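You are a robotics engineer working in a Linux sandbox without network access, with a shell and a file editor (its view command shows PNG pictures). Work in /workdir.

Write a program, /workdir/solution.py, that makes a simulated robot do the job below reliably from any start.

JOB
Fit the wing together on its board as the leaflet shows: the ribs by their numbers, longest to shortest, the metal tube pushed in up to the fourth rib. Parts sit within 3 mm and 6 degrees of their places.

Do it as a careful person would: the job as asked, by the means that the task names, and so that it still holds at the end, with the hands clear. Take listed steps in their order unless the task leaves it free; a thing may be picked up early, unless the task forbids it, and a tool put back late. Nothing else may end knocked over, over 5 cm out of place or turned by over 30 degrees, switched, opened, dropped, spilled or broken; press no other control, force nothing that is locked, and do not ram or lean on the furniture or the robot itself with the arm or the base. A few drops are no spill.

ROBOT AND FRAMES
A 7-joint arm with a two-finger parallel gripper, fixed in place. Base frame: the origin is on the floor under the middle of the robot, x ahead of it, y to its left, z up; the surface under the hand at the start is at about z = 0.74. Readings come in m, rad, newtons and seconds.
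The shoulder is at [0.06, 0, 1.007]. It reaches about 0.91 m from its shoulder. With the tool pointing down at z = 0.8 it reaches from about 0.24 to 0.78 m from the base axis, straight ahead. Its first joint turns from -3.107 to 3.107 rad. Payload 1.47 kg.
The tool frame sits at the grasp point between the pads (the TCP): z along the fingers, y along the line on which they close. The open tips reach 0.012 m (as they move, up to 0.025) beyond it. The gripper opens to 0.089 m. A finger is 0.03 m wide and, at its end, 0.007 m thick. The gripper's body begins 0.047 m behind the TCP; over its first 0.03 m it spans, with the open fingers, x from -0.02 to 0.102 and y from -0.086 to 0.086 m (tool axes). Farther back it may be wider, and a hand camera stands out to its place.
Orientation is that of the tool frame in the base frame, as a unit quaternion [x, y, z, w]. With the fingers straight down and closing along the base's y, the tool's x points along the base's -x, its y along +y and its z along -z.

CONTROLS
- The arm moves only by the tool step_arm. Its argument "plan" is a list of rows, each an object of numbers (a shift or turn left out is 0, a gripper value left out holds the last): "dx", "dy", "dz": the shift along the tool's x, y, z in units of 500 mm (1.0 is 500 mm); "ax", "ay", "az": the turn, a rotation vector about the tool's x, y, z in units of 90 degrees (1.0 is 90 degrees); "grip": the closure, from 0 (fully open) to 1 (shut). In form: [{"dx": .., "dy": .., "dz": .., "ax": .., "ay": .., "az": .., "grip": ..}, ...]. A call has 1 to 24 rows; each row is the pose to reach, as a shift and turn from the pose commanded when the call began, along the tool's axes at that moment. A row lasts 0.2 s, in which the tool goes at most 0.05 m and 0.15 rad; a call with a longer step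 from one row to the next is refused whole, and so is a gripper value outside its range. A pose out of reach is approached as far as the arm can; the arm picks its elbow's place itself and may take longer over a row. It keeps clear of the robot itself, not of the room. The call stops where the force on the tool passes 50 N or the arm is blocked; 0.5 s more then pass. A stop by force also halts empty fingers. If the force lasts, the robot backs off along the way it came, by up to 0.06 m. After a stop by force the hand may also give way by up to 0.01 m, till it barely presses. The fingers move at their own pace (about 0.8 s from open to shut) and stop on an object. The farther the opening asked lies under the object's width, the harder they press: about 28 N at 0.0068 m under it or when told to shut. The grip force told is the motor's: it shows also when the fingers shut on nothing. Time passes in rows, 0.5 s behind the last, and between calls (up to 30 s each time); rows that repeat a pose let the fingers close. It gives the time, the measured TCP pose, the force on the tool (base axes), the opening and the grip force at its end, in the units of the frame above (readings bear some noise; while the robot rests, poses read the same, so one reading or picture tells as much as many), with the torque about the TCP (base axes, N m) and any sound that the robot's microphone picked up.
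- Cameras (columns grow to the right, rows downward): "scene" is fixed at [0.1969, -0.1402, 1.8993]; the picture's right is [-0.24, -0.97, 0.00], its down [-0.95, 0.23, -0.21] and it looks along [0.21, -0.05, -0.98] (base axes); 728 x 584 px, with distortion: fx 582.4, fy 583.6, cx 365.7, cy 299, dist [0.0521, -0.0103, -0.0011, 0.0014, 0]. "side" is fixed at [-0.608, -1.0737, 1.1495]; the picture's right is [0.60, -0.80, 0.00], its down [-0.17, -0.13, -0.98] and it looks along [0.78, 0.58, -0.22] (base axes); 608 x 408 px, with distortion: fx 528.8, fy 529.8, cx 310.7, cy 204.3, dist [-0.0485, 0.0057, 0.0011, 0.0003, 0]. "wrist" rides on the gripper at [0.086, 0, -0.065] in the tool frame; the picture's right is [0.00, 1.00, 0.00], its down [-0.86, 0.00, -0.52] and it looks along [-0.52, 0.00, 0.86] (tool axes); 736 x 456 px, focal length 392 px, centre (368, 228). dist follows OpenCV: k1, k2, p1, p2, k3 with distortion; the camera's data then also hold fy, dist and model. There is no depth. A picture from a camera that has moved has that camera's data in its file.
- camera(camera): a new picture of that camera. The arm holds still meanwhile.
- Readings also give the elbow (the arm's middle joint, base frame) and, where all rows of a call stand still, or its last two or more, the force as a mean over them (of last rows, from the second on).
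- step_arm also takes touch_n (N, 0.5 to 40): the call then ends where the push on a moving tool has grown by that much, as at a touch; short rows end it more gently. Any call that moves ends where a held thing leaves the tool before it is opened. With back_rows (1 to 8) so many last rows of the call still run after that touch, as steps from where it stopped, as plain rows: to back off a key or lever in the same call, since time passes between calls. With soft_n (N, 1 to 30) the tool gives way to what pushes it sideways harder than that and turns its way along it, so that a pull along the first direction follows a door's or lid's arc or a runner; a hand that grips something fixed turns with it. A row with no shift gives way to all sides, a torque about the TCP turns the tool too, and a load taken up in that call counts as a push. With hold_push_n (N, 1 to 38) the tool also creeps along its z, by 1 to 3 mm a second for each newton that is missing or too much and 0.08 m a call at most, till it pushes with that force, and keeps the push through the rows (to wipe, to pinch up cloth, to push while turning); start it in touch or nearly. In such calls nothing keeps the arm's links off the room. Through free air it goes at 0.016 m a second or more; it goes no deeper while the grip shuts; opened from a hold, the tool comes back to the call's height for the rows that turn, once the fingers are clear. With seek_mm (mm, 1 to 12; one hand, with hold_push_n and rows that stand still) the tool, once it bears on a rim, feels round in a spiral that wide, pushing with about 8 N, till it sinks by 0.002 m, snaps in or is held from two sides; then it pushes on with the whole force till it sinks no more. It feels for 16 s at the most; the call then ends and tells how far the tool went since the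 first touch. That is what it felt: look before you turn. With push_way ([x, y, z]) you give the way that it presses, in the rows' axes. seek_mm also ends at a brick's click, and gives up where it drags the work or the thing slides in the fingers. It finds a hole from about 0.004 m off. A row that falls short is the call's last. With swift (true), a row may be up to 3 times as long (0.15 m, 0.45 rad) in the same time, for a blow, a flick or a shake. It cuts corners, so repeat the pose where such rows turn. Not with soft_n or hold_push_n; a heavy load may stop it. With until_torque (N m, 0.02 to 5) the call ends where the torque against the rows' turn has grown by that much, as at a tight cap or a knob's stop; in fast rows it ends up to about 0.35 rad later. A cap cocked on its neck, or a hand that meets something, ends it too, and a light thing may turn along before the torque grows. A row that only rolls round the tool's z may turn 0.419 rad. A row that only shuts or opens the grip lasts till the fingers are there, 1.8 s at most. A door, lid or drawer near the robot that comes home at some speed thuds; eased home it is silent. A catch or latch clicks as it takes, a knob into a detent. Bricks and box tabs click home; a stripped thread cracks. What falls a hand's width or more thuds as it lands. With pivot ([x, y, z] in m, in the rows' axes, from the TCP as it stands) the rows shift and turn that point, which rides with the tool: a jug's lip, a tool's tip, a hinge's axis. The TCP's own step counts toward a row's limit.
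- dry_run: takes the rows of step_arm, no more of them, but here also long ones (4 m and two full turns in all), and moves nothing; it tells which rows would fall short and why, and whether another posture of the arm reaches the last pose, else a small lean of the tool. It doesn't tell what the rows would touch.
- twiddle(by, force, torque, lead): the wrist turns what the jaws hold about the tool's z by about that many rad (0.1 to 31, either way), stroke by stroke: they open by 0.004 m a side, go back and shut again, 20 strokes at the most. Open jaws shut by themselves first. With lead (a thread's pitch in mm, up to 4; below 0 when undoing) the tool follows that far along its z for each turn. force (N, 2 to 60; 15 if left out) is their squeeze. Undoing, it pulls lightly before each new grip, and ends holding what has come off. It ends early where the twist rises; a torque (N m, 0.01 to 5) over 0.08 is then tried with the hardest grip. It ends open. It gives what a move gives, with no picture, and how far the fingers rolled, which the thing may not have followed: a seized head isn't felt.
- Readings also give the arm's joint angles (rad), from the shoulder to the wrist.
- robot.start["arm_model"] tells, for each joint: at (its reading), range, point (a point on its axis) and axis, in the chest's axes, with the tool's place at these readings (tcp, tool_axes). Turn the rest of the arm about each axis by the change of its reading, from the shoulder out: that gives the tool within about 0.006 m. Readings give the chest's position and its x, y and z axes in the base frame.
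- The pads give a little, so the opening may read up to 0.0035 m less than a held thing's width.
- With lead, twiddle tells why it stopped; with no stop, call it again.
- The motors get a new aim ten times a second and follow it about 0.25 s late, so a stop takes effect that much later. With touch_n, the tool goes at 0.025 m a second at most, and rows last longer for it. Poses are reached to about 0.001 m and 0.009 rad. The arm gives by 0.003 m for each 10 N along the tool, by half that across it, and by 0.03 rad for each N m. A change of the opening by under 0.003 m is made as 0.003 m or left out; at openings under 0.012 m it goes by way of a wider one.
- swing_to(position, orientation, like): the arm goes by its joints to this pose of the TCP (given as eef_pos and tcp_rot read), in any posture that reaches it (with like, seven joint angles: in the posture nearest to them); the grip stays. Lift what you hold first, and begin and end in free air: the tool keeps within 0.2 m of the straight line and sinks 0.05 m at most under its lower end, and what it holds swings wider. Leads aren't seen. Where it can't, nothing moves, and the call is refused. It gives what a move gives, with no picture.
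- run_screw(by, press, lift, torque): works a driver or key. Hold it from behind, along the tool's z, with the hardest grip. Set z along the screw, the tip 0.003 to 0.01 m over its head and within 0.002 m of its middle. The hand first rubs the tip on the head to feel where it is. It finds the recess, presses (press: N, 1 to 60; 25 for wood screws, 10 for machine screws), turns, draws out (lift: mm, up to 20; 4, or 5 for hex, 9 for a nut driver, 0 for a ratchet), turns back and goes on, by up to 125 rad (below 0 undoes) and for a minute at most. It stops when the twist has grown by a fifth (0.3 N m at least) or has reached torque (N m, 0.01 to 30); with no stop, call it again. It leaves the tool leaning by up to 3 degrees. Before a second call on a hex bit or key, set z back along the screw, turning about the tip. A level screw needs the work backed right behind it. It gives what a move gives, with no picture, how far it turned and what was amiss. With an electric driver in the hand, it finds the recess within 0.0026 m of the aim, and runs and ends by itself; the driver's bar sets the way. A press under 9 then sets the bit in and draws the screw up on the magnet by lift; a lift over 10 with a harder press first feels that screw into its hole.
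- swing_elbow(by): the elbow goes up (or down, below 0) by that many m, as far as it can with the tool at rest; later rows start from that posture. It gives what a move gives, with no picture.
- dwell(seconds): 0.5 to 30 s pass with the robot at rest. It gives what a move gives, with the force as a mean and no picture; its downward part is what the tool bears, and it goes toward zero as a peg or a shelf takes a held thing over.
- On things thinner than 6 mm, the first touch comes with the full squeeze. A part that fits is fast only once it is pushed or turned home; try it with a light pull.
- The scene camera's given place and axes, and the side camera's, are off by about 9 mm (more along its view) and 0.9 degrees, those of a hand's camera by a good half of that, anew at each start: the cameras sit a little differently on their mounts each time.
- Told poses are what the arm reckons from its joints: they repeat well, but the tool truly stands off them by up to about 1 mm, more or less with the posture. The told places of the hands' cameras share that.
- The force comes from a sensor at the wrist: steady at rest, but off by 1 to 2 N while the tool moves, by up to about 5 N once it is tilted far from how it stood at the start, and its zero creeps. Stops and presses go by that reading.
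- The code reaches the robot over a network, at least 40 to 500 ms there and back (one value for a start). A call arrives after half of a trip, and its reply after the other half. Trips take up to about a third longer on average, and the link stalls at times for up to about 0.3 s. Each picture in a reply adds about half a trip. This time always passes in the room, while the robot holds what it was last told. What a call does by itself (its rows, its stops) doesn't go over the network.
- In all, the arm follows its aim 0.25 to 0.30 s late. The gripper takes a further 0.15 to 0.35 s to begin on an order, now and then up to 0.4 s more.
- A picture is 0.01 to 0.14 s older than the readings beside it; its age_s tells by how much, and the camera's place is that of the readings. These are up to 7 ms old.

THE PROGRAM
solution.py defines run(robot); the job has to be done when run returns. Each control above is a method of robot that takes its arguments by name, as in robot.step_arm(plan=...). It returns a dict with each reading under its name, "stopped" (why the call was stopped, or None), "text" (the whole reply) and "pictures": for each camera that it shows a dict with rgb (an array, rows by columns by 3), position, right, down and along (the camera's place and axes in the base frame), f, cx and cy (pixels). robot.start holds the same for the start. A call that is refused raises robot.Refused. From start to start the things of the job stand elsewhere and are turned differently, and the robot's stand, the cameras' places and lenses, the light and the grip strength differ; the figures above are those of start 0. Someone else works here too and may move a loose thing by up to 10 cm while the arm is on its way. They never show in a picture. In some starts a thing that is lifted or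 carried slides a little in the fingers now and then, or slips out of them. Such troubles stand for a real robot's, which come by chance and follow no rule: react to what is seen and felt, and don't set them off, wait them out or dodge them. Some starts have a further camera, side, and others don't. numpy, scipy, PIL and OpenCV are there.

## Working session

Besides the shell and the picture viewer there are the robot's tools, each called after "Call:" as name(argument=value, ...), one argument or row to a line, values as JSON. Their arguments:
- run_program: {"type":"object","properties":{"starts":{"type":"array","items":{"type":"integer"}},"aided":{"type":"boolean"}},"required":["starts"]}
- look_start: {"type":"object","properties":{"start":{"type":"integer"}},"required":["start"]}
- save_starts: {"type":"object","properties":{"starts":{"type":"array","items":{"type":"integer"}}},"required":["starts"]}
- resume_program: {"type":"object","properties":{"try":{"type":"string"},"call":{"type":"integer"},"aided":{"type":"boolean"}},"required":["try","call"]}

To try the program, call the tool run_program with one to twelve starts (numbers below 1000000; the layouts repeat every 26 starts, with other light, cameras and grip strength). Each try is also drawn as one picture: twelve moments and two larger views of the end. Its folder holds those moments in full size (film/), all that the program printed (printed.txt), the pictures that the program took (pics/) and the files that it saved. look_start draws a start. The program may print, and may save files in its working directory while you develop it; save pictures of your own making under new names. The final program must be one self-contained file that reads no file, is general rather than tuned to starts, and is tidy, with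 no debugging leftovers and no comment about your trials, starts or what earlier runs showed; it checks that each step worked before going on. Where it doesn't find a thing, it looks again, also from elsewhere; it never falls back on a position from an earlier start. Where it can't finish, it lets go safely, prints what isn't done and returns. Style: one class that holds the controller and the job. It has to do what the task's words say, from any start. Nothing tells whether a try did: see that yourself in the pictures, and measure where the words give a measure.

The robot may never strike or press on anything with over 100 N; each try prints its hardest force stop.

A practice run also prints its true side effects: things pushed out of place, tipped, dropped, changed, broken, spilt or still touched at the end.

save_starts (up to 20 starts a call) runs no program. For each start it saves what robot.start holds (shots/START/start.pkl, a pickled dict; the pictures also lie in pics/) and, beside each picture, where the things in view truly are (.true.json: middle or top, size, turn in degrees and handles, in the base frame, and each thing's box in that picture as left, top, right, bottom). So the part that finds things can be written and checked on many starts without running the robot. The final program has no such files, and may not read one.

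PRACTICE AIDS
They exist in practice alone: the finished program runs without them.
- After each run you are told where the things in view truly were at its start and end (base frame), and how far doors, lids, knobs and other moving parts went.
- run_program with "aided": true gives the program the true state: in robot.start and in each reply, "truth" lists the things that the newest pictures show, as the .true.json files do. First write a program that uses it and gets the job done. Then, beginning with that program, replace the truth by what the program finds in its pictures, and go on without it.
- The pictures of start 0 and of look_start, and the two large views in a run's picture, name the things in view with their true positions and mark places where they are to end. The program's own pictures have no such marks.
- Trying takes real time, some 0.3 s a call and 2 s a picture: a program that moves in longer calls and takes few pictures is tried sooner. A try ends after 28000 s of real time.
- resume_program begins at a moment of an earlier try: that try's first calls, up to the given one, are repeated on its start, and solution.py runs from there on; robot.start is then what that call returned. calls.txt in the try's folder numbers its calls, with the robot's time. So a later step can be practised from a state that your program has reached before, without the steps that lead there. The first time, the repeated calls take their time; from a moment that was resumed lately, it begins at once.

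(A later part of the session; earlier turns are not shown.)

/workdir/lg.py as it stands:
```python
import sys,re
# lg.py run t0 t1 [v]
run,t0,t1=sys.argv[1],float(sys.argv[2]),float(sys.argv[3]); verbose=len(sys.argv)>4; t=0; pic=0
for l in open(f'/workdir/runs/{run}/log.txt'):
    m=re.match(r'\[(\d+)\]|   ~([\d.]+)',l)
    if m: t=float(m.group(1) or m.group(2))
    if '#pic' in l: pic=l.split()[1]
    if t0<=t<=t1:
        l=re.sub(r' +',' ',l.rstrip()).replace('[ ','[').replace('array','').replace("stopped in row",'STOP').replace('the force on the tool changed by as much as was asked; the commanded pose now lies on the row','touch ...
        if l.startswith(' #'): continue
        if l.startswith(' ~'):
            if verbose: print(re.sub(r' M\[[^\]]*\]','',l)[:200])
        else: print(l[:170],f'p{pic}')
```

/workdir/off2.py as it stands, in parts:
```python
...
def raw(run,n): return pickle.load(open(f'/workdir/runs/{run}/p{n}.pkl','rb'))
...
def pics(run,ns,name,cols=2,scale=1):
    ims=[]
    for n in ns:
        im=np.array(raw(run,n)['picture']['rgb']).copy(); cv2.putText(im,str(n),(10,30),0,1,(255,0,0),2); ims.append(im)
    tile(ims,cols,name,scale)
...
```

Call:
run_program(
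  starts=[112,113,114,115,116,117,118,119,120,121,122,123],
)

```text
start 112: the program ran to its end; ended at 787 s after 520 calls; force stops 0; side effects: none; picture: runs/036_start112/film.png
truly, at the start (base frame, m): main spar middle [0.604, 0.241, 0.755], turned -132.0 degrees; rear spar middle [0.725, -0.025, 0.746], turned 50.0 degrees; leading edge middle [0.658, 0.128, 0.759], turned 44.0 degrees; trailing edge middle [0.686, 0.1, 0.756], turned 44.0 degrees; carbon spar middle [0.636, 0.151, 0.756], turned 44.0 degrees; joiner tube middle [0.715, 0.071, 0.756], turned 44.0 degrees; plywood rib middle [0.108, 0.712, 0.757], turned -70.0 degrees; plywood rib middle [0.135, 0.639, 0.757], turned -70.0 degrees; plywood rib middle [0.09, 0.761, 0.756], turned -70.0 degrees; plywood rib middle [0.153, 0.59, 0.756], turned -70.0 degrees; plywood rib middle [0.117, 0.688, 0.756], turned -70.0 degrees; plywood rib middle [0.099, 0.737, 0.755], turned -70.0 degrees; plywood rib middle [0.144, 0.615, 0.755], turned -70.0 degrees; plywood rib middle [0.126, 0.663, 0.754], turned -70.0 degrees; wing tip block middle [0.014, 0.537, 0.748], turned -169.0 degrees; rib rack middle [0.122, 0.676, 0.745], turned -70.0 degrees
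truly, at the end (base frame, m): main spar middle [0.362, 0.367, 0.767], turned -45.0 degrees; rear spar middle [0.314, 0.319, 0.766], turned -42.0 degrees; leading edge middle [0.391, 0.398, 0.767], turned -47.0 degrees; trailing edge middle [0.283, 0.289, 0.764], turned -39.0 degrees; carbon spar middle [0.376, 0.381, 0.777], turned -45.0 degrees; joiner tube middle [0.266, 0.426, 0.772], turned -45.0 degrees; plywood rib middle [0.228, 0.452, 0.773], turned -45.0 degrees; plywood rib middle [0.26, 0.421, 0.773], turned -45.0 degrees; plywood rib middle [0.292, 0.391, 0.772], turned -45.0 degrees; plywood rib middle [0.324, 0.361, 0.772], turned -45.0 degrees; plywood rib middle [0.355, 0.331, 0.772], turned -45.0 degrees; plywood rib middle [0.387, 0.3, 0.771], turned -45.0 degrees; plywood rib middle [0.419, 0.27, 0.771], turned -45.0 degrees; plywood rib middle [0.452, 0.24, 0.77], turned -45.0 degrees; wing tip block middle [0.464, 0.227, 0.768], turned -45.0 degrees; building board middle [0.336, 0.336, 0.753], turned -45.0 degrees
The wing is assembled.

start 113: the program ran to its end; ended at 1033 s after 625 calls; force stops 0; side effects: none; picture: runs/036_start113/film.png
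truly, at the start (base frame, m): main spar middle [0.545, 0.237, 0.759], turned 46.0 degrees; rear spar middle [0.568, 0.214, 0.758], turned 46.0 degrees; leading edge middle [0.612, 0.17, 0.759], turned 46.0 degrees; trailing edge middle [0.641, 0.142, 0.756], turned 46.0 degrees; carbon spar middle [0.589, 0.192, 0.756], turned 46.0 degrees; joiner tube middle [0.67, 0.114, 0.756], turned 46.0 degrees; plywood rib middle [0.06, 0.722, 0.757], turned -55.0 degrees; plywood rib middle [0.105, 0.658, 0.757], turned -55.0 degrees; plywood rib middle [0.03, 0.765, 0.756], turned -55.0 degrees; plywood rib middle [0.135, 0.616, 0.756], turned -55.0 degrees; plywood rib middle [0.075, 0.701, 0.756], turned -55.0 degrees; plywood rib middle [0.045, 0.743, 0.755], turned -55.0 degrees; plywood rib middle [0.12, 0.637, 0.755], turned -55.0 degrees; plywood rib middle [0.09, 0.68, 0.754], turned -55.0 degrees; wing tip block middle [0.038, 0.538, 0.748], turned -123.0 degrees; building board middle [0.336, 0.407, 0.753], turned -45.0 degrees
truly, at the end (base frame, m): main spar middle [0.362, 0.437, 0.767], turned -45.0 degrees; rear spar middle [0.314, 0.39, 0.766], turned -42.0 degrees; leading edge middle [0.39, 0.469, 0.767], turned -47.0 degrees; trailing edge middle [0.283, 0.36, 0.764], turned -39.0 degrees; carbon spar middle [0.375, 0.452, 0.777], turned -45.0 degrees; joiner tube middle [0.265, 0.496, 0.772], turned -45.0 degrees; plywood rib middle [0.227, 0.522, 0.773], turned -45.0 degrees; plywood rib middle [0.259, 0.492, 0.773], turned -45.0 degrees; plywood rib middle [0.291, 0.462, 0.772], turned -45.0 degrees; plywood rib middle [0.323, 0.431, 0.772], turned -45.0 degrees; plywood rib middle [0.355, 0.401, 0.772], turned -45.0 degrees; plywood rib middle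 [0.387, 0.371, 0.771], turned -45.0 degrees; plywood rib middle [0.419, 0.341, 0.771], turned -45.0 degrees; plywood rib middle [0.451, 0.311, 0.77], turned -45.0 degrees; wing tip block middle [0.464, 0.298, 0.768], turned -44.0 degrees; building board middle [0.336, 0.407, 0.753], turned -45.0 degrees
rib 3: it does not sit in its place
The wing is assembled.

start 114: the program ran to its end; ended at 2738 s after 1827 calls; force stops 0; side effects: none; picture: runs/036_start114/film.png
truly, at the start (base frame, m): main spar middle [0.437, -0.406, 0.759], turned 0.0 degrees; rear spar middle [0.437, -0.438, 0.758], turned 0.0 degrees; leading edge middle [0.49, -0.66, 0.747], turned 167.0 degrees; trailing edge middle [0.436, -0.541, 0.756], turned 0.0 degrees; carbon spar middle [0.436, -0.469, 0.756], turned 0.0 degrees; joiner tube middle [0.435, -0.582, 0.756], turned 0.0 degrees; plywood rib middle [0.409, 0.288, 0.757], turned -87.0 degrees; plywood rib middle [0.413, 0.21, 0.757], turned -87.0 degrees; plywood rib middle [0.406, 0.34, 0.756], turned -87.0 degrees; plywood rib middle [0.416, 0.158, 0.756], turned -87.0 degrees; plywood rib middle [0.41, 0.262, 0.756], turned -87.0 degrees; plywood rib middle [0.407, 0.314, 0.755], turned -87.0 degrees; plywood rib middle [0.414, 0.184, 0.755], turned -87.0 degrees; plywood rib middle [0.411, 0.236, 0.754], turned -87.0 degrees; wing tip block middle [0.541, 0.339, 0.748], turned -13.0 degrees; building board middle [0.425, -0.15, 0.753], turned -90.0 degrees
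truly, at the end (base frame, m): main spar middle [0.465, -0.146, 0.767], turned -90.0 degrees; rear spar middle [0.397, -0.146, 0.766], turned -87.0 degrees; leading edge middle [0.549, -0.156, 0.764], turned -123.0 degrees; trailing edge middle [0.436, -0.541, 0.756], turned 0.0 degrees; carbon spar middle [0.436, -0.469, 0.756], turned 0.0 degrees; joiner tube middle [0.435, -0.582, 0.756], turned 0.0 degrees; plywood rib middle [0.409, 0.288, 0.757], turned -87.0 degrees; plywood rib middle [0.413, 0.21, 0.757], turned -87.0 degrees; plywood rib middle [0.406, 0.34, 0.756], turned -87.0 degrees; plywood rib middle [0.416, 0.158, 0.756], turned -87.0 degrees; plywood rib middle [0.41, 0.262, 0.756], turned -87.0 degrees; plywood rib middle [0.407, 0.314, 0.755], turned -87.0 degrees; plywood rib middle [0.414, 0.184, 0.755], turned -87.0 degrees; plywood rib middle [0.411, 0.236, 0.754], turned -87.0 degrees; wing tip block middle [0.541, 0.339, 0.748], turned -13.0 degrees; building board middle [0.425, -0.15, 0.753], turned -90.0 degrees
leading edge: it slipped out of the fingers
leading edge: it is nowhere to be seen
leading edge: it is nowhere to be seen
leading edge: it is nowhere to be seen
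leading edge: it is nowhere to be seen
leading edge: it is nowhere to be seen
leading edge: it is nowhere to be seen
leading edge: it is nowhere to be seen
leading edge: it is nowhere to be seen
leading edge: it is nowhere to be seen
leading edge: it is nowhere to be seen
leading edge: it is nowhere to be seen
leading edge: the fingers did not get round it
leading edge: the fingers did not get round it
Stopped: the leading edge could not be fitted.
Not done: leading edge, trailing edge, rib 1, rib 2, rib 3, rib 4, rib 5, rib 6, rib 7, rib 8, carbon spar, tip block, tube

start 115: the program ran to its end; ended at 936 s after 526 calls; force stops 0; side effects: none; picture: runs/036_start115/film.png
truly, at the start (base frame, m): main spar middle [0.421, -0.297, 0.759], turned -1.0 degrees; rear spar middle [0.421, -0.329, 0.758], turned -1.0 degrees; leading edge middle [0.419, -0.392, 0.759], turned -1.0 degrees; trailing edge middle [0.418, -0.432, 0.756], turned -1.0 degrees; carbon spar middle [0.419, -0.36, 0.756], turned -1.0 degrees; joiner tube middle [0.418, -0.473, 0.756], turned -1.0 degrees; plywood rib middle [0.487, 0.345, 0.757], turned -97.0 degrees; plywood rib middle [0.477, 0.267, 0.757], turned -97.0 degrees; plywood rib middle [0.494, 0.396, 0.756], turned -97.0 degrees; plywood rib middle [0.471, 0.216, 0.756], turned -97.0 degrees; plywood rib middle [0.484, 0.319, 0.756], turned -97.0 degrees; plywood rib middle [0.491, 0.371, 0.755], turned -97.0 degrees; plywood rib middle [0.474, 0.242, 0.755], turned -97.0 degrees; plywood rib middle [0.481, 0.293, 0.754], turned -97.0 degrees; wing tip block middle [0.343, 0.327, 0.748], turned -8.0 degrees; building board middle [0.425, -0.05, 0.753], turned -90.0 degrees
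truly, at the end (base frame, m): main spar middle [0.465, -0.047, 0.767], turned -90.0 degrees; rear spar middle [0.397, -0.047, 0.766], turned -87.0 degrees; leading edge middle [0.508, -0.045, 0.767], turned -92.0 degrees; trailing edge middle [0.354, -0.045, 0.764], turned -84.0 degrees; carbon spar middle [0.485, -0.045, 0.777], turned -90.0 degrees; joiner tube middle [0.438, 0.063, 0.772], turned -90.0 degrees; plywood rib middle [0.43, 0.108, 0.773], turned -90.0 degrees; plywood rib middle [0.431, 0.064, 0.773], turned -90.0 degrees; plywood rib middle [0.432, 0.02, 0.772], turned -90.0 degrees; plywood rib middle [0.434, -0.024, 0.772], turned -90.0 degrees; plywood rib middle [0.435, -0.068, 0.772], turned -90.0 degrees; plywood rib middle [0.437, -0.112, 0.771], turned -90.0 degrees; plywood rib middle [0.438, -0.156, 0.771], turned -90.0 degrees; plywood rib middle [0.439, -0.2, 0.77], turned -90.0 degrees; wing tip block middle [0.439, -0.217, 0.768], turned -90.0 degrees; building board middle [0.425, -0.05, 0.753], turned -90.0 degrees
The wing is assembled.

start 116: the program ran to its end; ended at 1067 s after 751 calls; force stops 0; side effects: none; picture: runs/036_start116/film.png
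truly, at the start (base frame, m): main spar middle [0.485, -0.355, 0.759], turned -1.0 degrees; rear spar middle [0.484, -0.387, 0.758], turned -1.0 degrees; leading edge middle [0.429, -0.636, 0.747], turned -22.0 degrees; trailing edge middle [0.482, -0.49, 0.756], turned -1.0 degrees; carbon spar middle [0.483, -0.418, 0.756], turned -1.0 degrees; joiner tube middle [0.482, -0.531, 0.756], turned -1.0 degrees; plywood rib middle [0.488, 0.317, 0.757], turned -60.0 degrees; plywood rib middle [0.526, 0.249, 0.757], turned -60.0 degrees; plywood rib middle [0.462, 0.362, 0.756], turned -60.0 degrees; plywood rib middle [0.552, 0.204, 0.756], turned -60.0 degrees; plywood rib middle [0.501, 0.295, 0.756], turned -60.0 degrees; plywood rib middle [0.475, 0.34, 0.755], turned -60.0 degrees; plywood rib middle [0.539, 0.227, 0.755], turned -60.0 degrees; plywood rib middle [0.514, 0.272, 0.754], turned -60.0 degrees; wing tip block middle [0.347, 0.197, 0.748], turned -144.0 degrees; building board middle [0.425, -0.1, 0.753], turned -90.0 degrees
truly, at the end (base frame, m): main spar middle [0.465, -0.096, 0.767], turned -90.0 degrees; rear spar middle [0.397, -0.097, 0.766], turned -87.0 degrees; leading edge middle [0.508, -0.095, 0.767], turned -92.0 degrees; trailing edge middle [0.354, -0.095, 0.764], turned -85.0 degrees; carbon spar middle [0.485, -0.095, 0.777], turned -90.0 degrees; joiner tube middle [0.438, 0.013, 0.772], turned -90.0 degrees; plywood rib middle [0.43, 0.058, 0.773], turned -90.0 degrees; plywood rib middle [0.431, 0.015, 0.773], turned -90.0 degrees; plywood rib middle [0.433, -0.029, 0.772], turned -90.0 degrees; plywood rib middle [0.434, -0.074, 0.772], turned -90.0 degrees; plywood rib middle [0.435, -0.117, 0.772], turned -90.0 degrees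; plywood rib middle [0.436, -0.161, 0.771], turned -90.0 degrees; plywood rib middle [0.437, -0.205, 0.771], turned -90.0 degrees; plywood rib middle [0.439, -0.249, 0.77], turned -90.0 degrees; wing tip block middle [0.439, -0.267, 0.768], turned -90.0 degrees; building board middle [0.425, -0.1, 0.753], turned -90.0 degrees
main spar: it slipped out of the fingers
rib 7: it slipped out of the fingers
rib 7: it had fallen over and is laid down again
tip block: it is no longer where it was seen
The wing is assembled.

start 117: the program ran to its end; ended at 758 s after 515 calls; force stops 0; side effects: none; picture: runs/036_start117/film.png
truly, at the start (base frame, m): main spar middle [0.727, 0.171, 0.759], turned 34.0 degrees; rear spar middle [0.744, 0.144, 0.758], turned 34.0 degrees; leading edge middle [0.778, 0.091, 0.759], turned 34.0 degrees; trailing edge middle [0.8, 0.057, 0.756], turned 34.0 degrees; carbon spar middle [0.761, 0.117, 0.756], turned 34.0 degrees; joiner tube middle [0.823, 0.024, 0.756], turned 34.0 degrees; plywood rib middle [0.253, 0.657, 0.757], turned -37.0 degrees; plywood rib middle [0.316, 0.611, 0.757], turned -37.0 degrees; plywood rib middle [0.211, 0.688, 0.756], turned -37.0 degrees; plywood rib middle [0.357, 0.58, 0.756], turned -37.0 degrees; plywood rib middle [0.274, 0.642, 0.756], turned -37.0 degrees; plywood rib middle [0.232, 0.673, 0.755], turned -37.0 degrees; plywood rib middle [0.336, 0.595, 0.755], turned -37.0 degrees; plywood rib middle [0.295, 0.626, 0.754], turned -37.0 degrees; wing tip block middle [0.159, 0.555, 0.748], turned 37.0 degrees; rib rack middle [0.284, 0.634, 0.745], turned -37.0 degrees
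truly, at the end (base frame, m): main spar middle [0.468, 0.331, 0.767], turned -45.0 degrees; rear spar middle [0.42, 0.284, 0.766], turned -42.0 degrees; leading edge middle [0.497, 0.363, 0.767], turned -47.0 degrees; trailing edge middle [0.389, 0.254, 0.764], turned -39.0 degrees; carbon spar middle [0.481, 0.346, 0.777], turned -45.0 degrees; joiner tube middle [0.371, 0.39, 0.772], turned -45.0 degrees; plywood rib middle [0.333, 0.416, 0.773], turned -45.0 degrees; plywood rib middle [0.365, 0.386, 0.773], turned -45.0 degrees; plywood rib middle [0.398, 0.356, 0.772], turned -45.0 degrees; plywood rib middle [0.43, 0.325, 0.772], turned -45.0 degrees; plywood rib middle [0.462, 0.296, 0.772], turned -45.0 degrees; plywood rib middle [0.494, 0.266, 0.771], turned -45.0 degrees; plywood rib middle [0.526, 0.235, 0.771], turned -45.0 degrees; plywood rib middle [0.558, 0.205, 0.77], turned -45.0 degrees; wing tip block middle [0.57, 0.193, 0.768], turned -45.0 degrees; building board middle [0.442, 0.301, 0.753], turned -45.0 degrees
The wing is assembled.

start 118: the program ran to its end; ended at 835 s after 521 calls; force stops 0; side effects: none; picture: runs/036_start118/film.png
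truly, at the start (base frame, m): main spar middle [0.517, -0.195, 0.759], turned 1.0 degrees; rear spar middle [0.517, -0.227, 0.758], turned 1.0 degrees; leading edge middle [0.518, -0.29, 0.759], turned 1.0 degrees; trailing edge middle [0.519, -0.33, 0.756], turned 1.0 degrees; carbon spar middle [0.517, -0.258, 0.756], turned 1.0 degrees; joiner tube middle [0.519, -0.371, 0.756], turned 1.0 degrees; plywood rib middle [0.572, 0.457, 0.757], turned -97.0 degrees; plywood rib middle [0.562, 0.38, 0.757], turned -97.0 degrees; plywood rib middle [0.578, 0.509, 0.756], turned -97.0 degrees; plywood rib middle [0.556, 0.328, 0.756], turned -97.0 degrees; plywood rib middle [0.568, 0.432, 0.756], turned -97.0 degrees; plywood rib middle [0.575, 0.483, 0.755], turned -97.0 degrees; plywood rib middle [0.559, 0.354, 0.755], turned -97.0 degrees; plywood rib middle [0.565, 0.406, 0.754], turned -97.0 degrees; wing tip block middle [0.314, 0.374, 0.748], turned 168.0 degrees; strip rest middle [0.518, -0.282, 0.748], turned -89.0 degrees
truly, at the end (base frame, m): main spar middle [0.465, 0.053, 0.767], turned -90.0 degrees; rear spar middle [0.397, 0.053, 0.766], turned -87.0 degrees; leading edge middle [0.508, 0.055, 0.767], turned -92.0 degrees; trailing edge middle [0.354, 0.055, 0.764], turned -84.0 degrees; carbon spar middle [0.485, 0.054, 0.777], turned -90.0 degrees; joiner tube middle [0.438, 0.163, 0.772], turned -90.0 degrees; plywood rib middle [0.43, 0.208, 0.773], turned -90.0 degrees; plywood rib middle [0.431, 0.164, 0.773], turned -90.0 degrees; plywood rib middle [0.432, 0.12, 0.772], turned -90.0 degrees; plywood rib middle [0.434, 0.076, 0.772], turned -90.0 degrees; plywood rib middle [0.435, 0.032, 0.772], turned -90.0 degrees; plywood rib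 middle [0.437, -0.012, 0.771], turned -90.0 degrees; plywood rib middle [0.438, -0.056, 0.771], turned -90.0 degrees; plywood rib middle [0.439, -0.1, 0.77], turned -90.0 degrees; wing tip block middle [0.439, -0.117, 0.768], turned -90.0 degrees; building board middle [0.425, 0.05, 0.753], turned -90.0 degrees
The wing is assembled.

start 119: the program ran to its end; ended at 726 s after 514 calls; force stops 0; side effects: none; picture: runs/036_start119/film.png
truly, at the start (base frame, m): main spar middle [0.521, -0.407, 0.759], turned -23.0 degrees; rear spar middle [0.508, -0.436, 0.758], turned -23.0 degrees; leading edge middle [0.483, -0.494, 0.759], turned -23.0 degrees; trailing edge middle [0.467, -0.531, 0.756], turned -23.0 degrees; carbon spar middle [0.495, -0.464, 0.756], turned -23.0 degrees; joiner tube middle [0.452, -0.568, 0.756], turned -23.0 degrees; plywood rib middle [0.526, 0.322, 0.757], turned -88.0 degrees; plywood rib middle [0.529, 0.245, 0.757], turned -88.0 degrees; plywood rib middle [0.524, 0.374, 0.756], turned -88.0 degrees; plywood rib middle [0.531, 0.193, 0.756], turned -88.0 degrees; plywood rib middle [0.527, 0.297, 0.756], turned -88.0 degrees; plywood rib middle [0.525, 0.348, 0.755], turned -88.0 degrees; plywood rib middle [0.53, 0.219, 0.755], turned -88.0 degrees; plywood rib middle [0.528, 0.271, 0.754], turned -88.0 degrees; wing tip block middle [0.319, 0.259, 0.748], turned 164.0 degrees; building board middle [0.425, -0.1, 0.753], turned -90.0 degrees
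truly, at the end (base frame, m): main spar middle [0.465, -0.097, 0.767], turned -90.0 degrees; rear spar middle [0.398, -0.097, 0.766], turned -87.0 degrees; leading edge middle [0.508, -0.095, 0.767], turned -92.0 degrees; trailing edge middle [0.354, -0.095, 0.764], turned -84.0 degrees; carbon spar middle [0.485, -0.096, 0.777], turned -90.0 degrees; joiner tube middle [0.438, 0.013, 0.772], turned -90.0 degrees; plywood rib middle [0.43, 0.058, 0.773], turned -90.0 degrees; plywood rib middle [0.431, 0.014, 0.773], turned -90.0 degrees; plywood rib middle [0.432, -0.03, 0.772], turned -90.0 degrees; plywood rib middle [0.434, -0.074, 0.772], turned -90.0 degrees; plywood rib middle [0.435, -0.118, 0.772], turned -90.0 degrees; plywood rib middle [0.437, -0.162, 0.771], turned -90.0 degrees; plywood rib middle [0.438, -0.206, 0.771], turned -90.0 degrees; plywood rib middle [0.439, -0.25, 0.77], turned -90.0 degrees; wing tip block middle [0.439, -0.267, 0.768], turned -90.0 degrees; building board middle [0.425, -0.1, 0.753], turned -90.0 degrees
The wing is assembled.

start 120: the program ran to its end; ended at 902 s after 561 calls; force stops 0; side effects: none; picture: runs/036_start120/film.png
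truly, at the start (base frame, m): main spar middle [0.606, 0.095, 0.759], turned 46.0 degrees; rear spar middle [0.605, 0.052, 0.759], turned 50.0 degrees; leading edge middle [0.673, 0.028, 0.759], turned 46.0 degrees; trailing edge middle [0.702, 0.0, 0.756], turned 46.0 degrees; carbon spar middle [0.65, 0.05, 0.756], turned 46.0 degrees; joiner tube middle [0.731, -0.028, 0.756], turned 46.0 degrees; plywood rib middle [0.276, 0.688, 0.757], turned -81.0 degrees; plywood rib middle [0.287, 0.611, 0.757], turned -81.0 degrees; plywood rib middle [0.268, 0.74, 0.756], turned -81.0 degrees; plywood rib middle [0.295, 0.56, 0.756], turned -81.0 degrees; plywood rib middle [0.279, 0.662, 0.756], turned -81.0 degrees; plywood rib middle [0.272, 0.714, 0.755], turned -81.0 degrees; plywood rib middle [0.291, 0.585, 0.755], turned -81.0 degrees; plywood rib middle [0.283, 0.637, 0.754], turned -81.0 degrees; wing tip block middle [0.163, 0.453, 0.748], turned 56.0 degrees; rib rack middle [0.281, 0.65, 0.745], turned -81.0 degrees
truly, at the end (base frame, m): main spar middle [0.606, 0.095, 0.759], turned 46.0 degrees; rear spar middle [0.605, 0.052, 0.759], turned 50.0 degrees; leading edge middle [0.673, 0.028, 0.759], turned 46.0 degrees; trailing edge middle [0.702, 0.0, 0.756], turned 46.0 degrees; carbon spar middle [0.65, 0.05, 0.756], turned 46.0 degrees; joiner tube middle [0.731, -0.028, 0.756], turned 46.0 degrees; plywood rib middle [0.276, 0.688, 0.757], turned -81.0 degrees; plywood rib middle [0.287, 0.611, 0.757], turned -81.0 degrees; plywood rib middle [0.268, 0.74, 0.756], turned -81.0 degrees; plywood rib middle [0.295, 0.56, 0.756], turned -81.0 degrees; plywood rib middle [0.279, 0.662, 0.756], turned -81.0 degrees; plywood rib middle [0.272, 0.714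, 0.755], turned -81.0 degrees; plywood rib middle [0.291, 0.585, 0.755], turned -81.0 degrees; plywood rib middle [0.283, 0.637, 0.754], turned -81.0 degrees; wing tip block middle [0.163, 0.453, 0.748], turned 56.0 degrees
main spar: the board is nowhere to be seen
main spar: the board is nowhere to be seen
main spar: the board is nowhere to be seen
main spar: the board is nowhere to be seen
main spar: the board is nowhere to be seen
main spar: the board is nowhere to be seen
main spar: the board is nowhere to be seen
main spar: the board is nowhere to be seen
main spar: the board is nowhere to be seen
main spar: the board is nowhere to be seen
main spar: the board is nowhere to be seen
main spar: the board is nowhere to be seen
main spar: the board is nowhere to be seen
main spar: the board is nowhere to be seen
Stopped: the main spar could not be fitted.
Not done: main spar, rear spar, leading edge, trailing edge, rib 1, rib 2, rib 3, rib 4, rib 5, rib 6, rib 7, rib 8, carbon spar, tip block, tube

start 121: the program ran to its end; ended at 955 s after 595 calls; force stops 0; side effects: none; picture: runs/036_start121/film.png
truly, at the start (base frame, m): main spar middle [0.525, -0.29, 0.759], turned 1.0 degrees; rear spar middle [0.526, -0.322, 0.758], turned 1.0 degrees; leading edge middle [0.526, -0.385, 0.759], turned 1.0 degrees; trailing edge middle [0.527, -0.425, 0.756], turned 1.0 degrees; carbon spar middle [0.526, -0.353, 0.756], turned 1.0 degrees; joiner tube middle [0.528, -0.466, 0.756], turned 1.0 degrees; plywood rib middle [0.618, 0.397, 0.757], turned -118.0 degrees; plywood rib middle [0.581, 0.328, 0.757], turned -118.0 degrees; plywood rib middle [0.643, 0.442, 0.756], turned -118.0 degrees; plywood rib middle [0.556, 0.282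, 0.756], turned -118.0 degrees; plywood rib middle [0.606, 0.374, 0.756], turned -118.0 degrees; plywood rib middle [0.63, 0.42, 0.755], turned -118.0 degrees; plywood rib middle [0.568, 0.305, 0.755], turned -118.0 degrees; plywood rib middle [0.593, 0.351, 0.754], turned -118.0 degrees; wing tip block middle [0.409, 0.37, 0.748], turned -73.0 degrees; strip rest middle [0.526, -0.377, 0.748], turned -89.0 degrees
truly, at the end (base frame, m): main spar middle [0.465, 0.003, 0.767], turned -90.0 degrees; rear spar middle [0.397, 0.003, 0.766], turned -87.0 degrees; leading edge middle [0.508, 0.005, 0.767], turned -92.0 degrees; trailing edge middle [0.354, 0.005, 0.764], turned -84.0 degrees; carbon spar middle [0.485, 0.004, 0.777], turned -90.0 degrees; joiner tube middle [0.438, 0.113, 0.772], turned 90.0 degrees; plywood rib middle [0.429, 0.158, 0.773], turned -90.0 degrees; plywood rib middle [0.431, 0.114, 0.773], turned -90.0 degrees; plywood rib middle [0.432, 0.07, 0.772], turned -90.0 degrees; plywood rib middle [0.434, 0.026, 0.772], turned -90.0 degrees; plywood rib middle [0.435, -0.018, 0.772], turned -90.0 degrees; plywood rib middle [0.437, -0.062, 0.771], turned -90.0 degrees; plywood rib middle [0.438, -0.106, 0.771], turned -90.0 degrees; plywood rib middle [0.439, -0.15, 0.77], turned -90.0 degrees; wing tip block middle [0.439, -0.167, 0.768], turned -90.0 degrees; building board middle [0.425, 0.0, 0.753], turned -90.0 degrees
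main spar: it slipped out of the fingers
tube: it slipped out of the fingers
The wing is assembled.

start 122: the program ran to its end; ended at 770 s after 535 calls; force stops 0; side effects: none; picture: runs/036_start122/film.png
truly, at the start (base frame, m): main spar middle [0.537, -0.241, 0.759], turned 5.0 degrees; rear spar middle [0.54, -0.273, 0.758], turned 5.0 degrees; leading edge middle [0.544, -0.336, 0.759], turned 5.0 degrees; trailing edge middle [0.548, -0.376, 0.756], turned 5.0 degrees; carbon spar middle [0.541, -0.304, 0.756], turned 5.0 degrees; joiner tube middle [0.551, -0.416, 0.756], turned 5.0 degrees; plywood rib middle [0.58, 0.437, 0.757], turned -83.0 degrees; plywood rib middle [0.589, 0.36, 0.757], turned -83.0 degrees; plywood rib middle [0.574, 0.489, 0.756], turned -83.0 degrees; plywood rib middle [0.596, 0.308, 0.756], turned -83.0 degrees; plywood rib middle [0.583, 0.412, 0.756], turned -83.0 degrees; plywood rib middle [0.577, 0.463, 0.755], turned -83.0 degrees; plywood rib middle [0.593, 0.334, 0.755], turned -83.0 degrees; plywood rib middle [0.586, 0.386, 0.754], turned -83.0 degrees; wing tip block middle [0.4, 0.583, 0.748], turned -134.0 degrees; strip rest middle [0.544, -0.328, 0.748], turned -85.0 degrees
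truly, at the end (base frame, m): main spar middle [0.466, 0.053, 0.767], turned -90.0 degrees; rear spar middle [0.398, 0.053, 0.766], turned -87.0 degrees; leading edge middle [0.508, 0.055, 0.767], turned -92.0 degrees; trailing edge middle [0.355, 0.056, 0.764], turned -84.0 degrees; carbon spar middle [0.486, 0.055, 0.777], turned -90.0 degrees; joiner tube middle [0.439, 0.163, 0.772], turned -90.0 degrees; plywood rib middle [0.431, 0.208, 0.773], turned -90.0 degrees; plywood rib middle [0.432, 0.164, 0.773], turned -90.0 degrees; plywood rib middle [0.433, 0.12, 0.772], turned -90.0 degrees; plywood rib middle [0.434, 0.076, 0.772], turned -90.0 degrees; plywood rib middle [0.436, 0.033, 0.772], turned -90.0 degrees; plywood rib middle [0.437, -0.011, 0.771], turned -90.0 degrees; plywood rib middle [0.438, -0.055, 0.771], turned -90.0 degrees; plywood rib middle [0.44, -0.099, 0.77], turned -90.0 degrees; wing tip block middle [0.44, -0.117, 0.768], turned -90.0 degrees; building board middle [0.426, 0.05, 0.753], turned -90.0 degrees
The wing is assembled.

start 123: the program ran to its end; ended at 1207 s after 724 calls; force stops 0; side effects: none; picture: runs/036_start123/film.png
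truly, at the start (base frame, m): main spar middle [0.443, -0.315, 0.759], turned 3.0 degrees; rear spar middle [0.413, -0.606, 0.746], turned 152.0 degrees; leading edge middle [0.447, -0.41, 0.759], turned 3.0 degrees; trailing edge middle [0.449, -0.45, 0.756], turned 3.0 degrees; carbon spar middle [0.445, -0.378, 0.756], turned 3.0 degrees; joiner tube middle [0.45, -0.49, 0.756], turned 3.0 degrees; plywood rib middle [0.422, 0.378, 0.757], turned -80.0 degrees; plywood rib middle [0.435, 0.301, 0.757], turned -80.0 degrees; plywood rib middle [0.412, 0.429, 0.756], turned -80.0 degrees; plywood rib middle [0.444, 0.25, 0.756], turned -80.0 degrees; plywood rib middle [0.426, 0.352, 0.756], turned -80.0 degrees; plywood rib middle [0.417, 0.404, 0.755], turned -80.0 degrees; plywood rib middle [0.44, 0.276, 0.755], turned -80.0 degrees; plywood rib middle [0.431, 0.327, 0.754], turned -80.0 degrees; wing tip block middle [0.278, 0.26, 0.748], turned -154.0 degrees; rib rack middle [0.428, 0.34, 0.745], turned -80.0 degrees
truly, at the end (base frame, m): main spar middle [0.465, -0.047, 0.767], turned -90.0 degrees; rear spar middle [0.397, -0.047, 0.766], turned -87.0 degrees; leading edge middle [0.508, -0.045, 0.767], turned -92.0 degrees; trailing edge middle [0.355, -0.046, 0.764], turned -84.0 degrees; carbon spar middle [0.485, -0.046, 0.777], turned -90.0 degrees; joiner tube middle [0.438, 0.063, 0.772], turned -90.0 degrees; plywood rib middle [0.43, 0.108, 0.773], turned -90.0 degrees; plywood rib middle [0.431, 0.064, 0.773], turned -90.0 degrees; plywood rib middle [0.432, 0.02, 0.772], turned -90.0 degrees; plywood rib middle [0.434, -0.024, 0.772], turned -90.0 degrees; plywood rib middle [0.435, -0.068, 0.772], turned -90.0 degrees; plywood rib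 middle [0.436, -0.112, 0.771], turned -90.0 degrees; plywood rib middle [0.438, -0.156, 0.771], turned -90.0 degrees; plywood rib middle [0.439, -0.2, 0.77], turned -90.0 degrees; wing tip block middle [0.439, -0.217, 0.768], turned -90.0 degrees; building board middle [0.425, -0.05, 0.753], turned -90.0 degrees
main spar: the views of the board do not agree
main spar: the views of the board do not agree
main spar: the views of the board do not agree
main spar: the views of the board do not agree
The wing is assembled.
```

```bash
cd /workdir; python - <<'EOF'
from off2 import *
for n in (1,2,3):
    r=np.asarray(raw('036_start120',n)['picture']['rgb']).astype(float); print(r.mean((0,1)).round(1),r.std((0,1)).round(1))
for c in ('scene','side'):
    im=cv2.imread(f'runs/036_start120/pics/000_{c}.png'); print(c, None if im is None else (im.mean().round(1), im.std().round(1)))
pics('036_start123',[2,3,4,5,6,8],'a',3,0.8)
EOF
grep calibrated runs/036_start123/log.txt; grep -h calibrated runs/03[0-6]*/log.txt | awk '{print $NF}' | sort -n | head -12 | tr '\n' ' '; echo; python lg.py 036_start114 150 700 | grep -v '^   ' | cut -c1-200 | head -60; python lg.py 036_start113 330 520 | grep -v '^   ' | grep -v 'board \[' | cut -c1-150 | head -40
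```

```text
[6.6 5.9 5.7] [0.8 0.7 0.7]
[7.8 6.9 6.7] [0.8 0.8 0.8]
[6.1 5.4 5.3] [0.7 0.7 0.7]
scene (np.float64(5.9), np.float64(1.9))
side (np.float64(6.6), np.float64(1.2))
[67] calibrated [ -7.8  -10.53  -8.87 -47.24  37.84   1.18  11.83   1.84   0.02  17.72] 52
[130] calibrated [-5.66 14.65 -3.21 41.66 14.03 14.58  0.5   9.66 -0.02  6.23] 70
[192] calibrated [-13.61  -3.97   1.67 -10.05  55.79 -25.02   4.92  -3.37   0.01  16.3 ] 44
[259] calibrated [ 10.64  -1.31  15.33  -1.98 -59.75  17.97  -0.68  -2.36   0.    -6.24] 22
[325] calibrated [-1.57 -2.69  0.47 -0.21 -0.83 -4.93 -2.31  2.05 -0.3  -1.62] 5567
22 44 52 70 511 514 530 536 538 547 548 556 
[150] measured leading edge 0 [490.3 -660.9 740.2] ypr[166.9 -0.3 0. ] 0.97 True p22
[150] grip 1.7 [107.2 -0. 27.5] ypr[180. -9.7 180. ] [386. -636.5 767.7] ypr[-13.1 -9.7 180. ] 9.0 p22
[159] hover [0. -0.4 0. -0. -0. 2.4] 118 p23
[171] board [0.03 -0.15 0.09 -0.12 -0.19 1.46] 283 p24
[171] in hand [0. 0. 0. 0. 0. 0.] 0 p24
[174] lowered [1.4 0.3 -11.8 3.3 1.7 -2.1] p24
[174] TROUBLE leading edge it slipped out of the fingers p24
[177] ===== leading edge p24
[186] guesses [(1.66, ([432., -541.])), (1.56, ([508., -214.]))] p25
[200] identified trailing edge 0 [435.5 -541.4 752.4] ypr[-0.1 -0. 0.7] 0.68 p27
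[214] identified leading edge -120 [500.3 -231.9 758.2] ypr[-111.8 -0.2 -0. ] 0.29 p29
[224] guesses [(1.53, ([432., -542.]))] p30
[236] identified trailing edge 0 [435.5 -541.6 752.1] ypr[-0.1 0. -0.2] 0.67 p32
[245] guesses [(1.53, ([432., -543.])), (1.81, ([539., -149.]))] p33
[257] identified leading edge 0 [536.6 -149.4 766.6] ypr[68.2 0.1 0.2] 0.38 p35
[274] identified trailing edge 0 [435.2 -541.4 752.1] ypr[-0.2 0.1 0.8] 0.86 p37
[283] guesses [(1.64, ([510., -213.])), (1.45, ([536., -540.]))] p38
[295] identified leading edge -120 [500.1 -232.2 757.7] ypr[-111.8 -0.1 0. ] 0.31 p40
[318] identified trailing edge 0 [493.8 -541.9 752. ] ypr[-0.2 0.1 0.5] 0.6 p42
[327] guesses [] p43
[335] guesses [(1.44, ([439., -542.]))] p44
[348] identified trailing edge 0 [435.5 -541.3 752.1] ypr[-0.1 -0.1 0.5] 0.67 p46
[356] guesses [] p47
[364] guesses [] p48
[369] guesses [] p49
[372] swing refused it found no way there; nothing moved p49
[374] guesses [(1.78, ([505., -228.]))] p50
[387] identified trailing edge 0 [500.9 -229.8 759.4] ypr[68.2 0.1 -44. ] 0.37 p52
[396] guesses [] p53
[396] TROUBLE leading edge it is nowhere to be seen p53
[398] ===== leading edge p53
[406] guesses [(1.63, ([433., -542.])), (1.57, ([510., -214.]))] p54
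[421] identified trailing edge 0 [435.6 -541.1 752. ] ypr[-0.1 -0. 3.9] 0.67 p56
[435] identified leading edge -120 [500.6 -231.6 758.3] ypr[-111.7 -0.3 0. ] 0.3 p58
[445] guesses [(1.53, ([439., -542.]))] p59
[458] identified trailing edge 0 [435.5 -541.5 752.1] ypr[-0.1 0.1 -0.7] 0.66 p61
[467] guesses [(1.52, ([432., -543.])), (1.84, ([539., -148.]))] p62
[480] identified leading edge 0 [524. -180.3 766.4] ypr[68.2 0.1 0.3] 0.39 p64
[497] identified trailing edge 0 [435.1 -541.5 752. ] ypr[-0.1 0. 0.7] 0.84 p66
[506] guesses [(1.62, ([511., -214.])), (1.46, ([533., -540.]))] p67
[518] identified leading edge -120 [500.2 -232. 758.2] ypr[-111.8 -0.1 -0. ] 0.31 p69
[540] identified trailing edge 0 [491.9 -541.5 752.1] ypr[-0.1 0. 0.6] 0.6 p71
[551] guesses [] p72
[557] guesses [(1.45, ([437., -541.]))] p73
[570] identified trailing edge 0 [435.6 -541.5 752. ] ypr[-0.2 -0. 0.1] 0.66 p75
[577] guesses [] p76
[586] guesses [] p77
[592] guesses [] p78
[596] swing refused it found no way there; nothing moved p78
[598] guesses [(1.79, ([504., -227.]))] p79
[612] identified trailing edge 0 [500.6 -230.2 758.9] ypr[68.2 0.1 -44.3] 0.35 p81
[622] guesses [] p82
[622] TROUBLE leading edge it is nowhere to be seen p82
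[625] ===== leading edge p82
[633] guesses [(1.67, ([433., -541.])), (1.57, ([508., -214.]))] p83
[646] identified trailing edge 0 [435.5 -541.2 752.1] ypr[-0.1 0. 3.9] 0.67 p85
[662] identified leading edge -120 [500. -232.3 757.8] ypr[-111.8 -0.1 -0. ] 0.31 p87
[672] guesses [(1.52, ([438., -543.]))] p88
[684] identified trailing edge 0 [435.6 -541.5 752. ] ypr[-0.1 0. -1.6] 0.67 p90
[695] guesses [(1.53, ([433., -541.])), (1.81, ([540., -147.]))] p91
[333] hover [0.4 0.3 0.1 0. 0. -1.5] 87 p39
[346] in hand [-0.25 -0.03 0. -0. -0. 0.05] 32 p40
[352] lowered [0.6 -0.1 -0.1 0.8 0.1 0.5] p40
[362] inspected rib 2 [0. 0. 0.5 -0. 2.9 -0.1] 91 0.7 p41
[362] ===== rib 3 p41
[362] grip 3.08 [-20.9 0. 33.6] ypr[0. -37.2 180. ] [13.7 752.4 777.6] ypr[35.2 -37.2 -180. ] 4.0 p41
[365] swing refused it found no way there; nothing moved p41
[368] hover [-0. 0.5 0. -0. -0. -0.1] 90 p42
[383] in hand [0. 0.05 0. -0. -0. 0.26] 74 p43
[387] lowered [5.9 -0.1 -5.3 -2.5 -32.9 4.6] p43
[391] lowered [9.2 -0.4 -9.1 -0.4 -20.8 3.7] p43
[395] lowered [6. 0.3 -5.2 -4.2 -17.7 4.3] p43
[399] lowered [6.7 -0.3 -6.3 -3.9 7.4 5.9] p43
[403] lowered [7. -0.4 -6.4 -1. 7.6 -2.5] p43
[407] lowered [7.7 0.1 -5.9 0.3 10.7 -2.9] p43
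[411] lowered [7.7 0.2 -5.6 3.5 16.6 0.1] p43
[416] lowered [8.2 -0.5 -5.4 2.8 25.5 -1.7] p43
[420] lowered [8.4 -0.5 -5.2 0.3 31.6 -1.4] p43
[424] lowered [8.4 -0.2 -4.4 0.5 40.9 -0.2] p43
[428] lowered [8.8 0.3 -3.9 2.1 53.3 0.7] p43
[437] inspected rib 3 [0. 0.5 7. 0. -76.4 2.1] 80 12.5 p44
[443] inspected rib 3 [0. 0.3 7.8 0. -70.6 2.7] 68 12.9 p45
[443] TROUBLE rib 3 it does not sit in its place p45
[446] ===== rib 3 p45
[452] guesses [(1.74, ([532., 248.])), (1.47, ([525., 171.]))] p46
[471] identified rib 3 0 [295.8 466.6 769.5] ypr[45. -3.9 0.1] 0.75 p48
[471] grip 0.0 [4. 0. 31.6] ypr[0. 0. 180.] [297.1 467.8 801.3] ypr[45. -3.9 180. ] 4.0 p48
[480] hover [0.4 -0. -0.3 -0. -0. -0.4] 154 p49
[490] in hand [-0.09 -0.03 -0. -0. -0. -0.08] 34 p50
[496] lowered [-0.1 0.2 -0.4 -0.6 3.6 -0.6] p50
[504] inspected rib 3 [-0. -0.1 0.5 -0. 4.1 -0.9] 104 0.8 p51
[504] ===== leading edge p51
[510] inspected leading edge [-0. -0.1 -0.4 -0. 3.6 -2.2] 247 1.1 p52
[510] ===== trailing edge p52
[516] inspected trailing edge [0. 0. -0.6 0. -1.5 0.3] 209 0.9 p53
[516] ===== rib 1 p53
```

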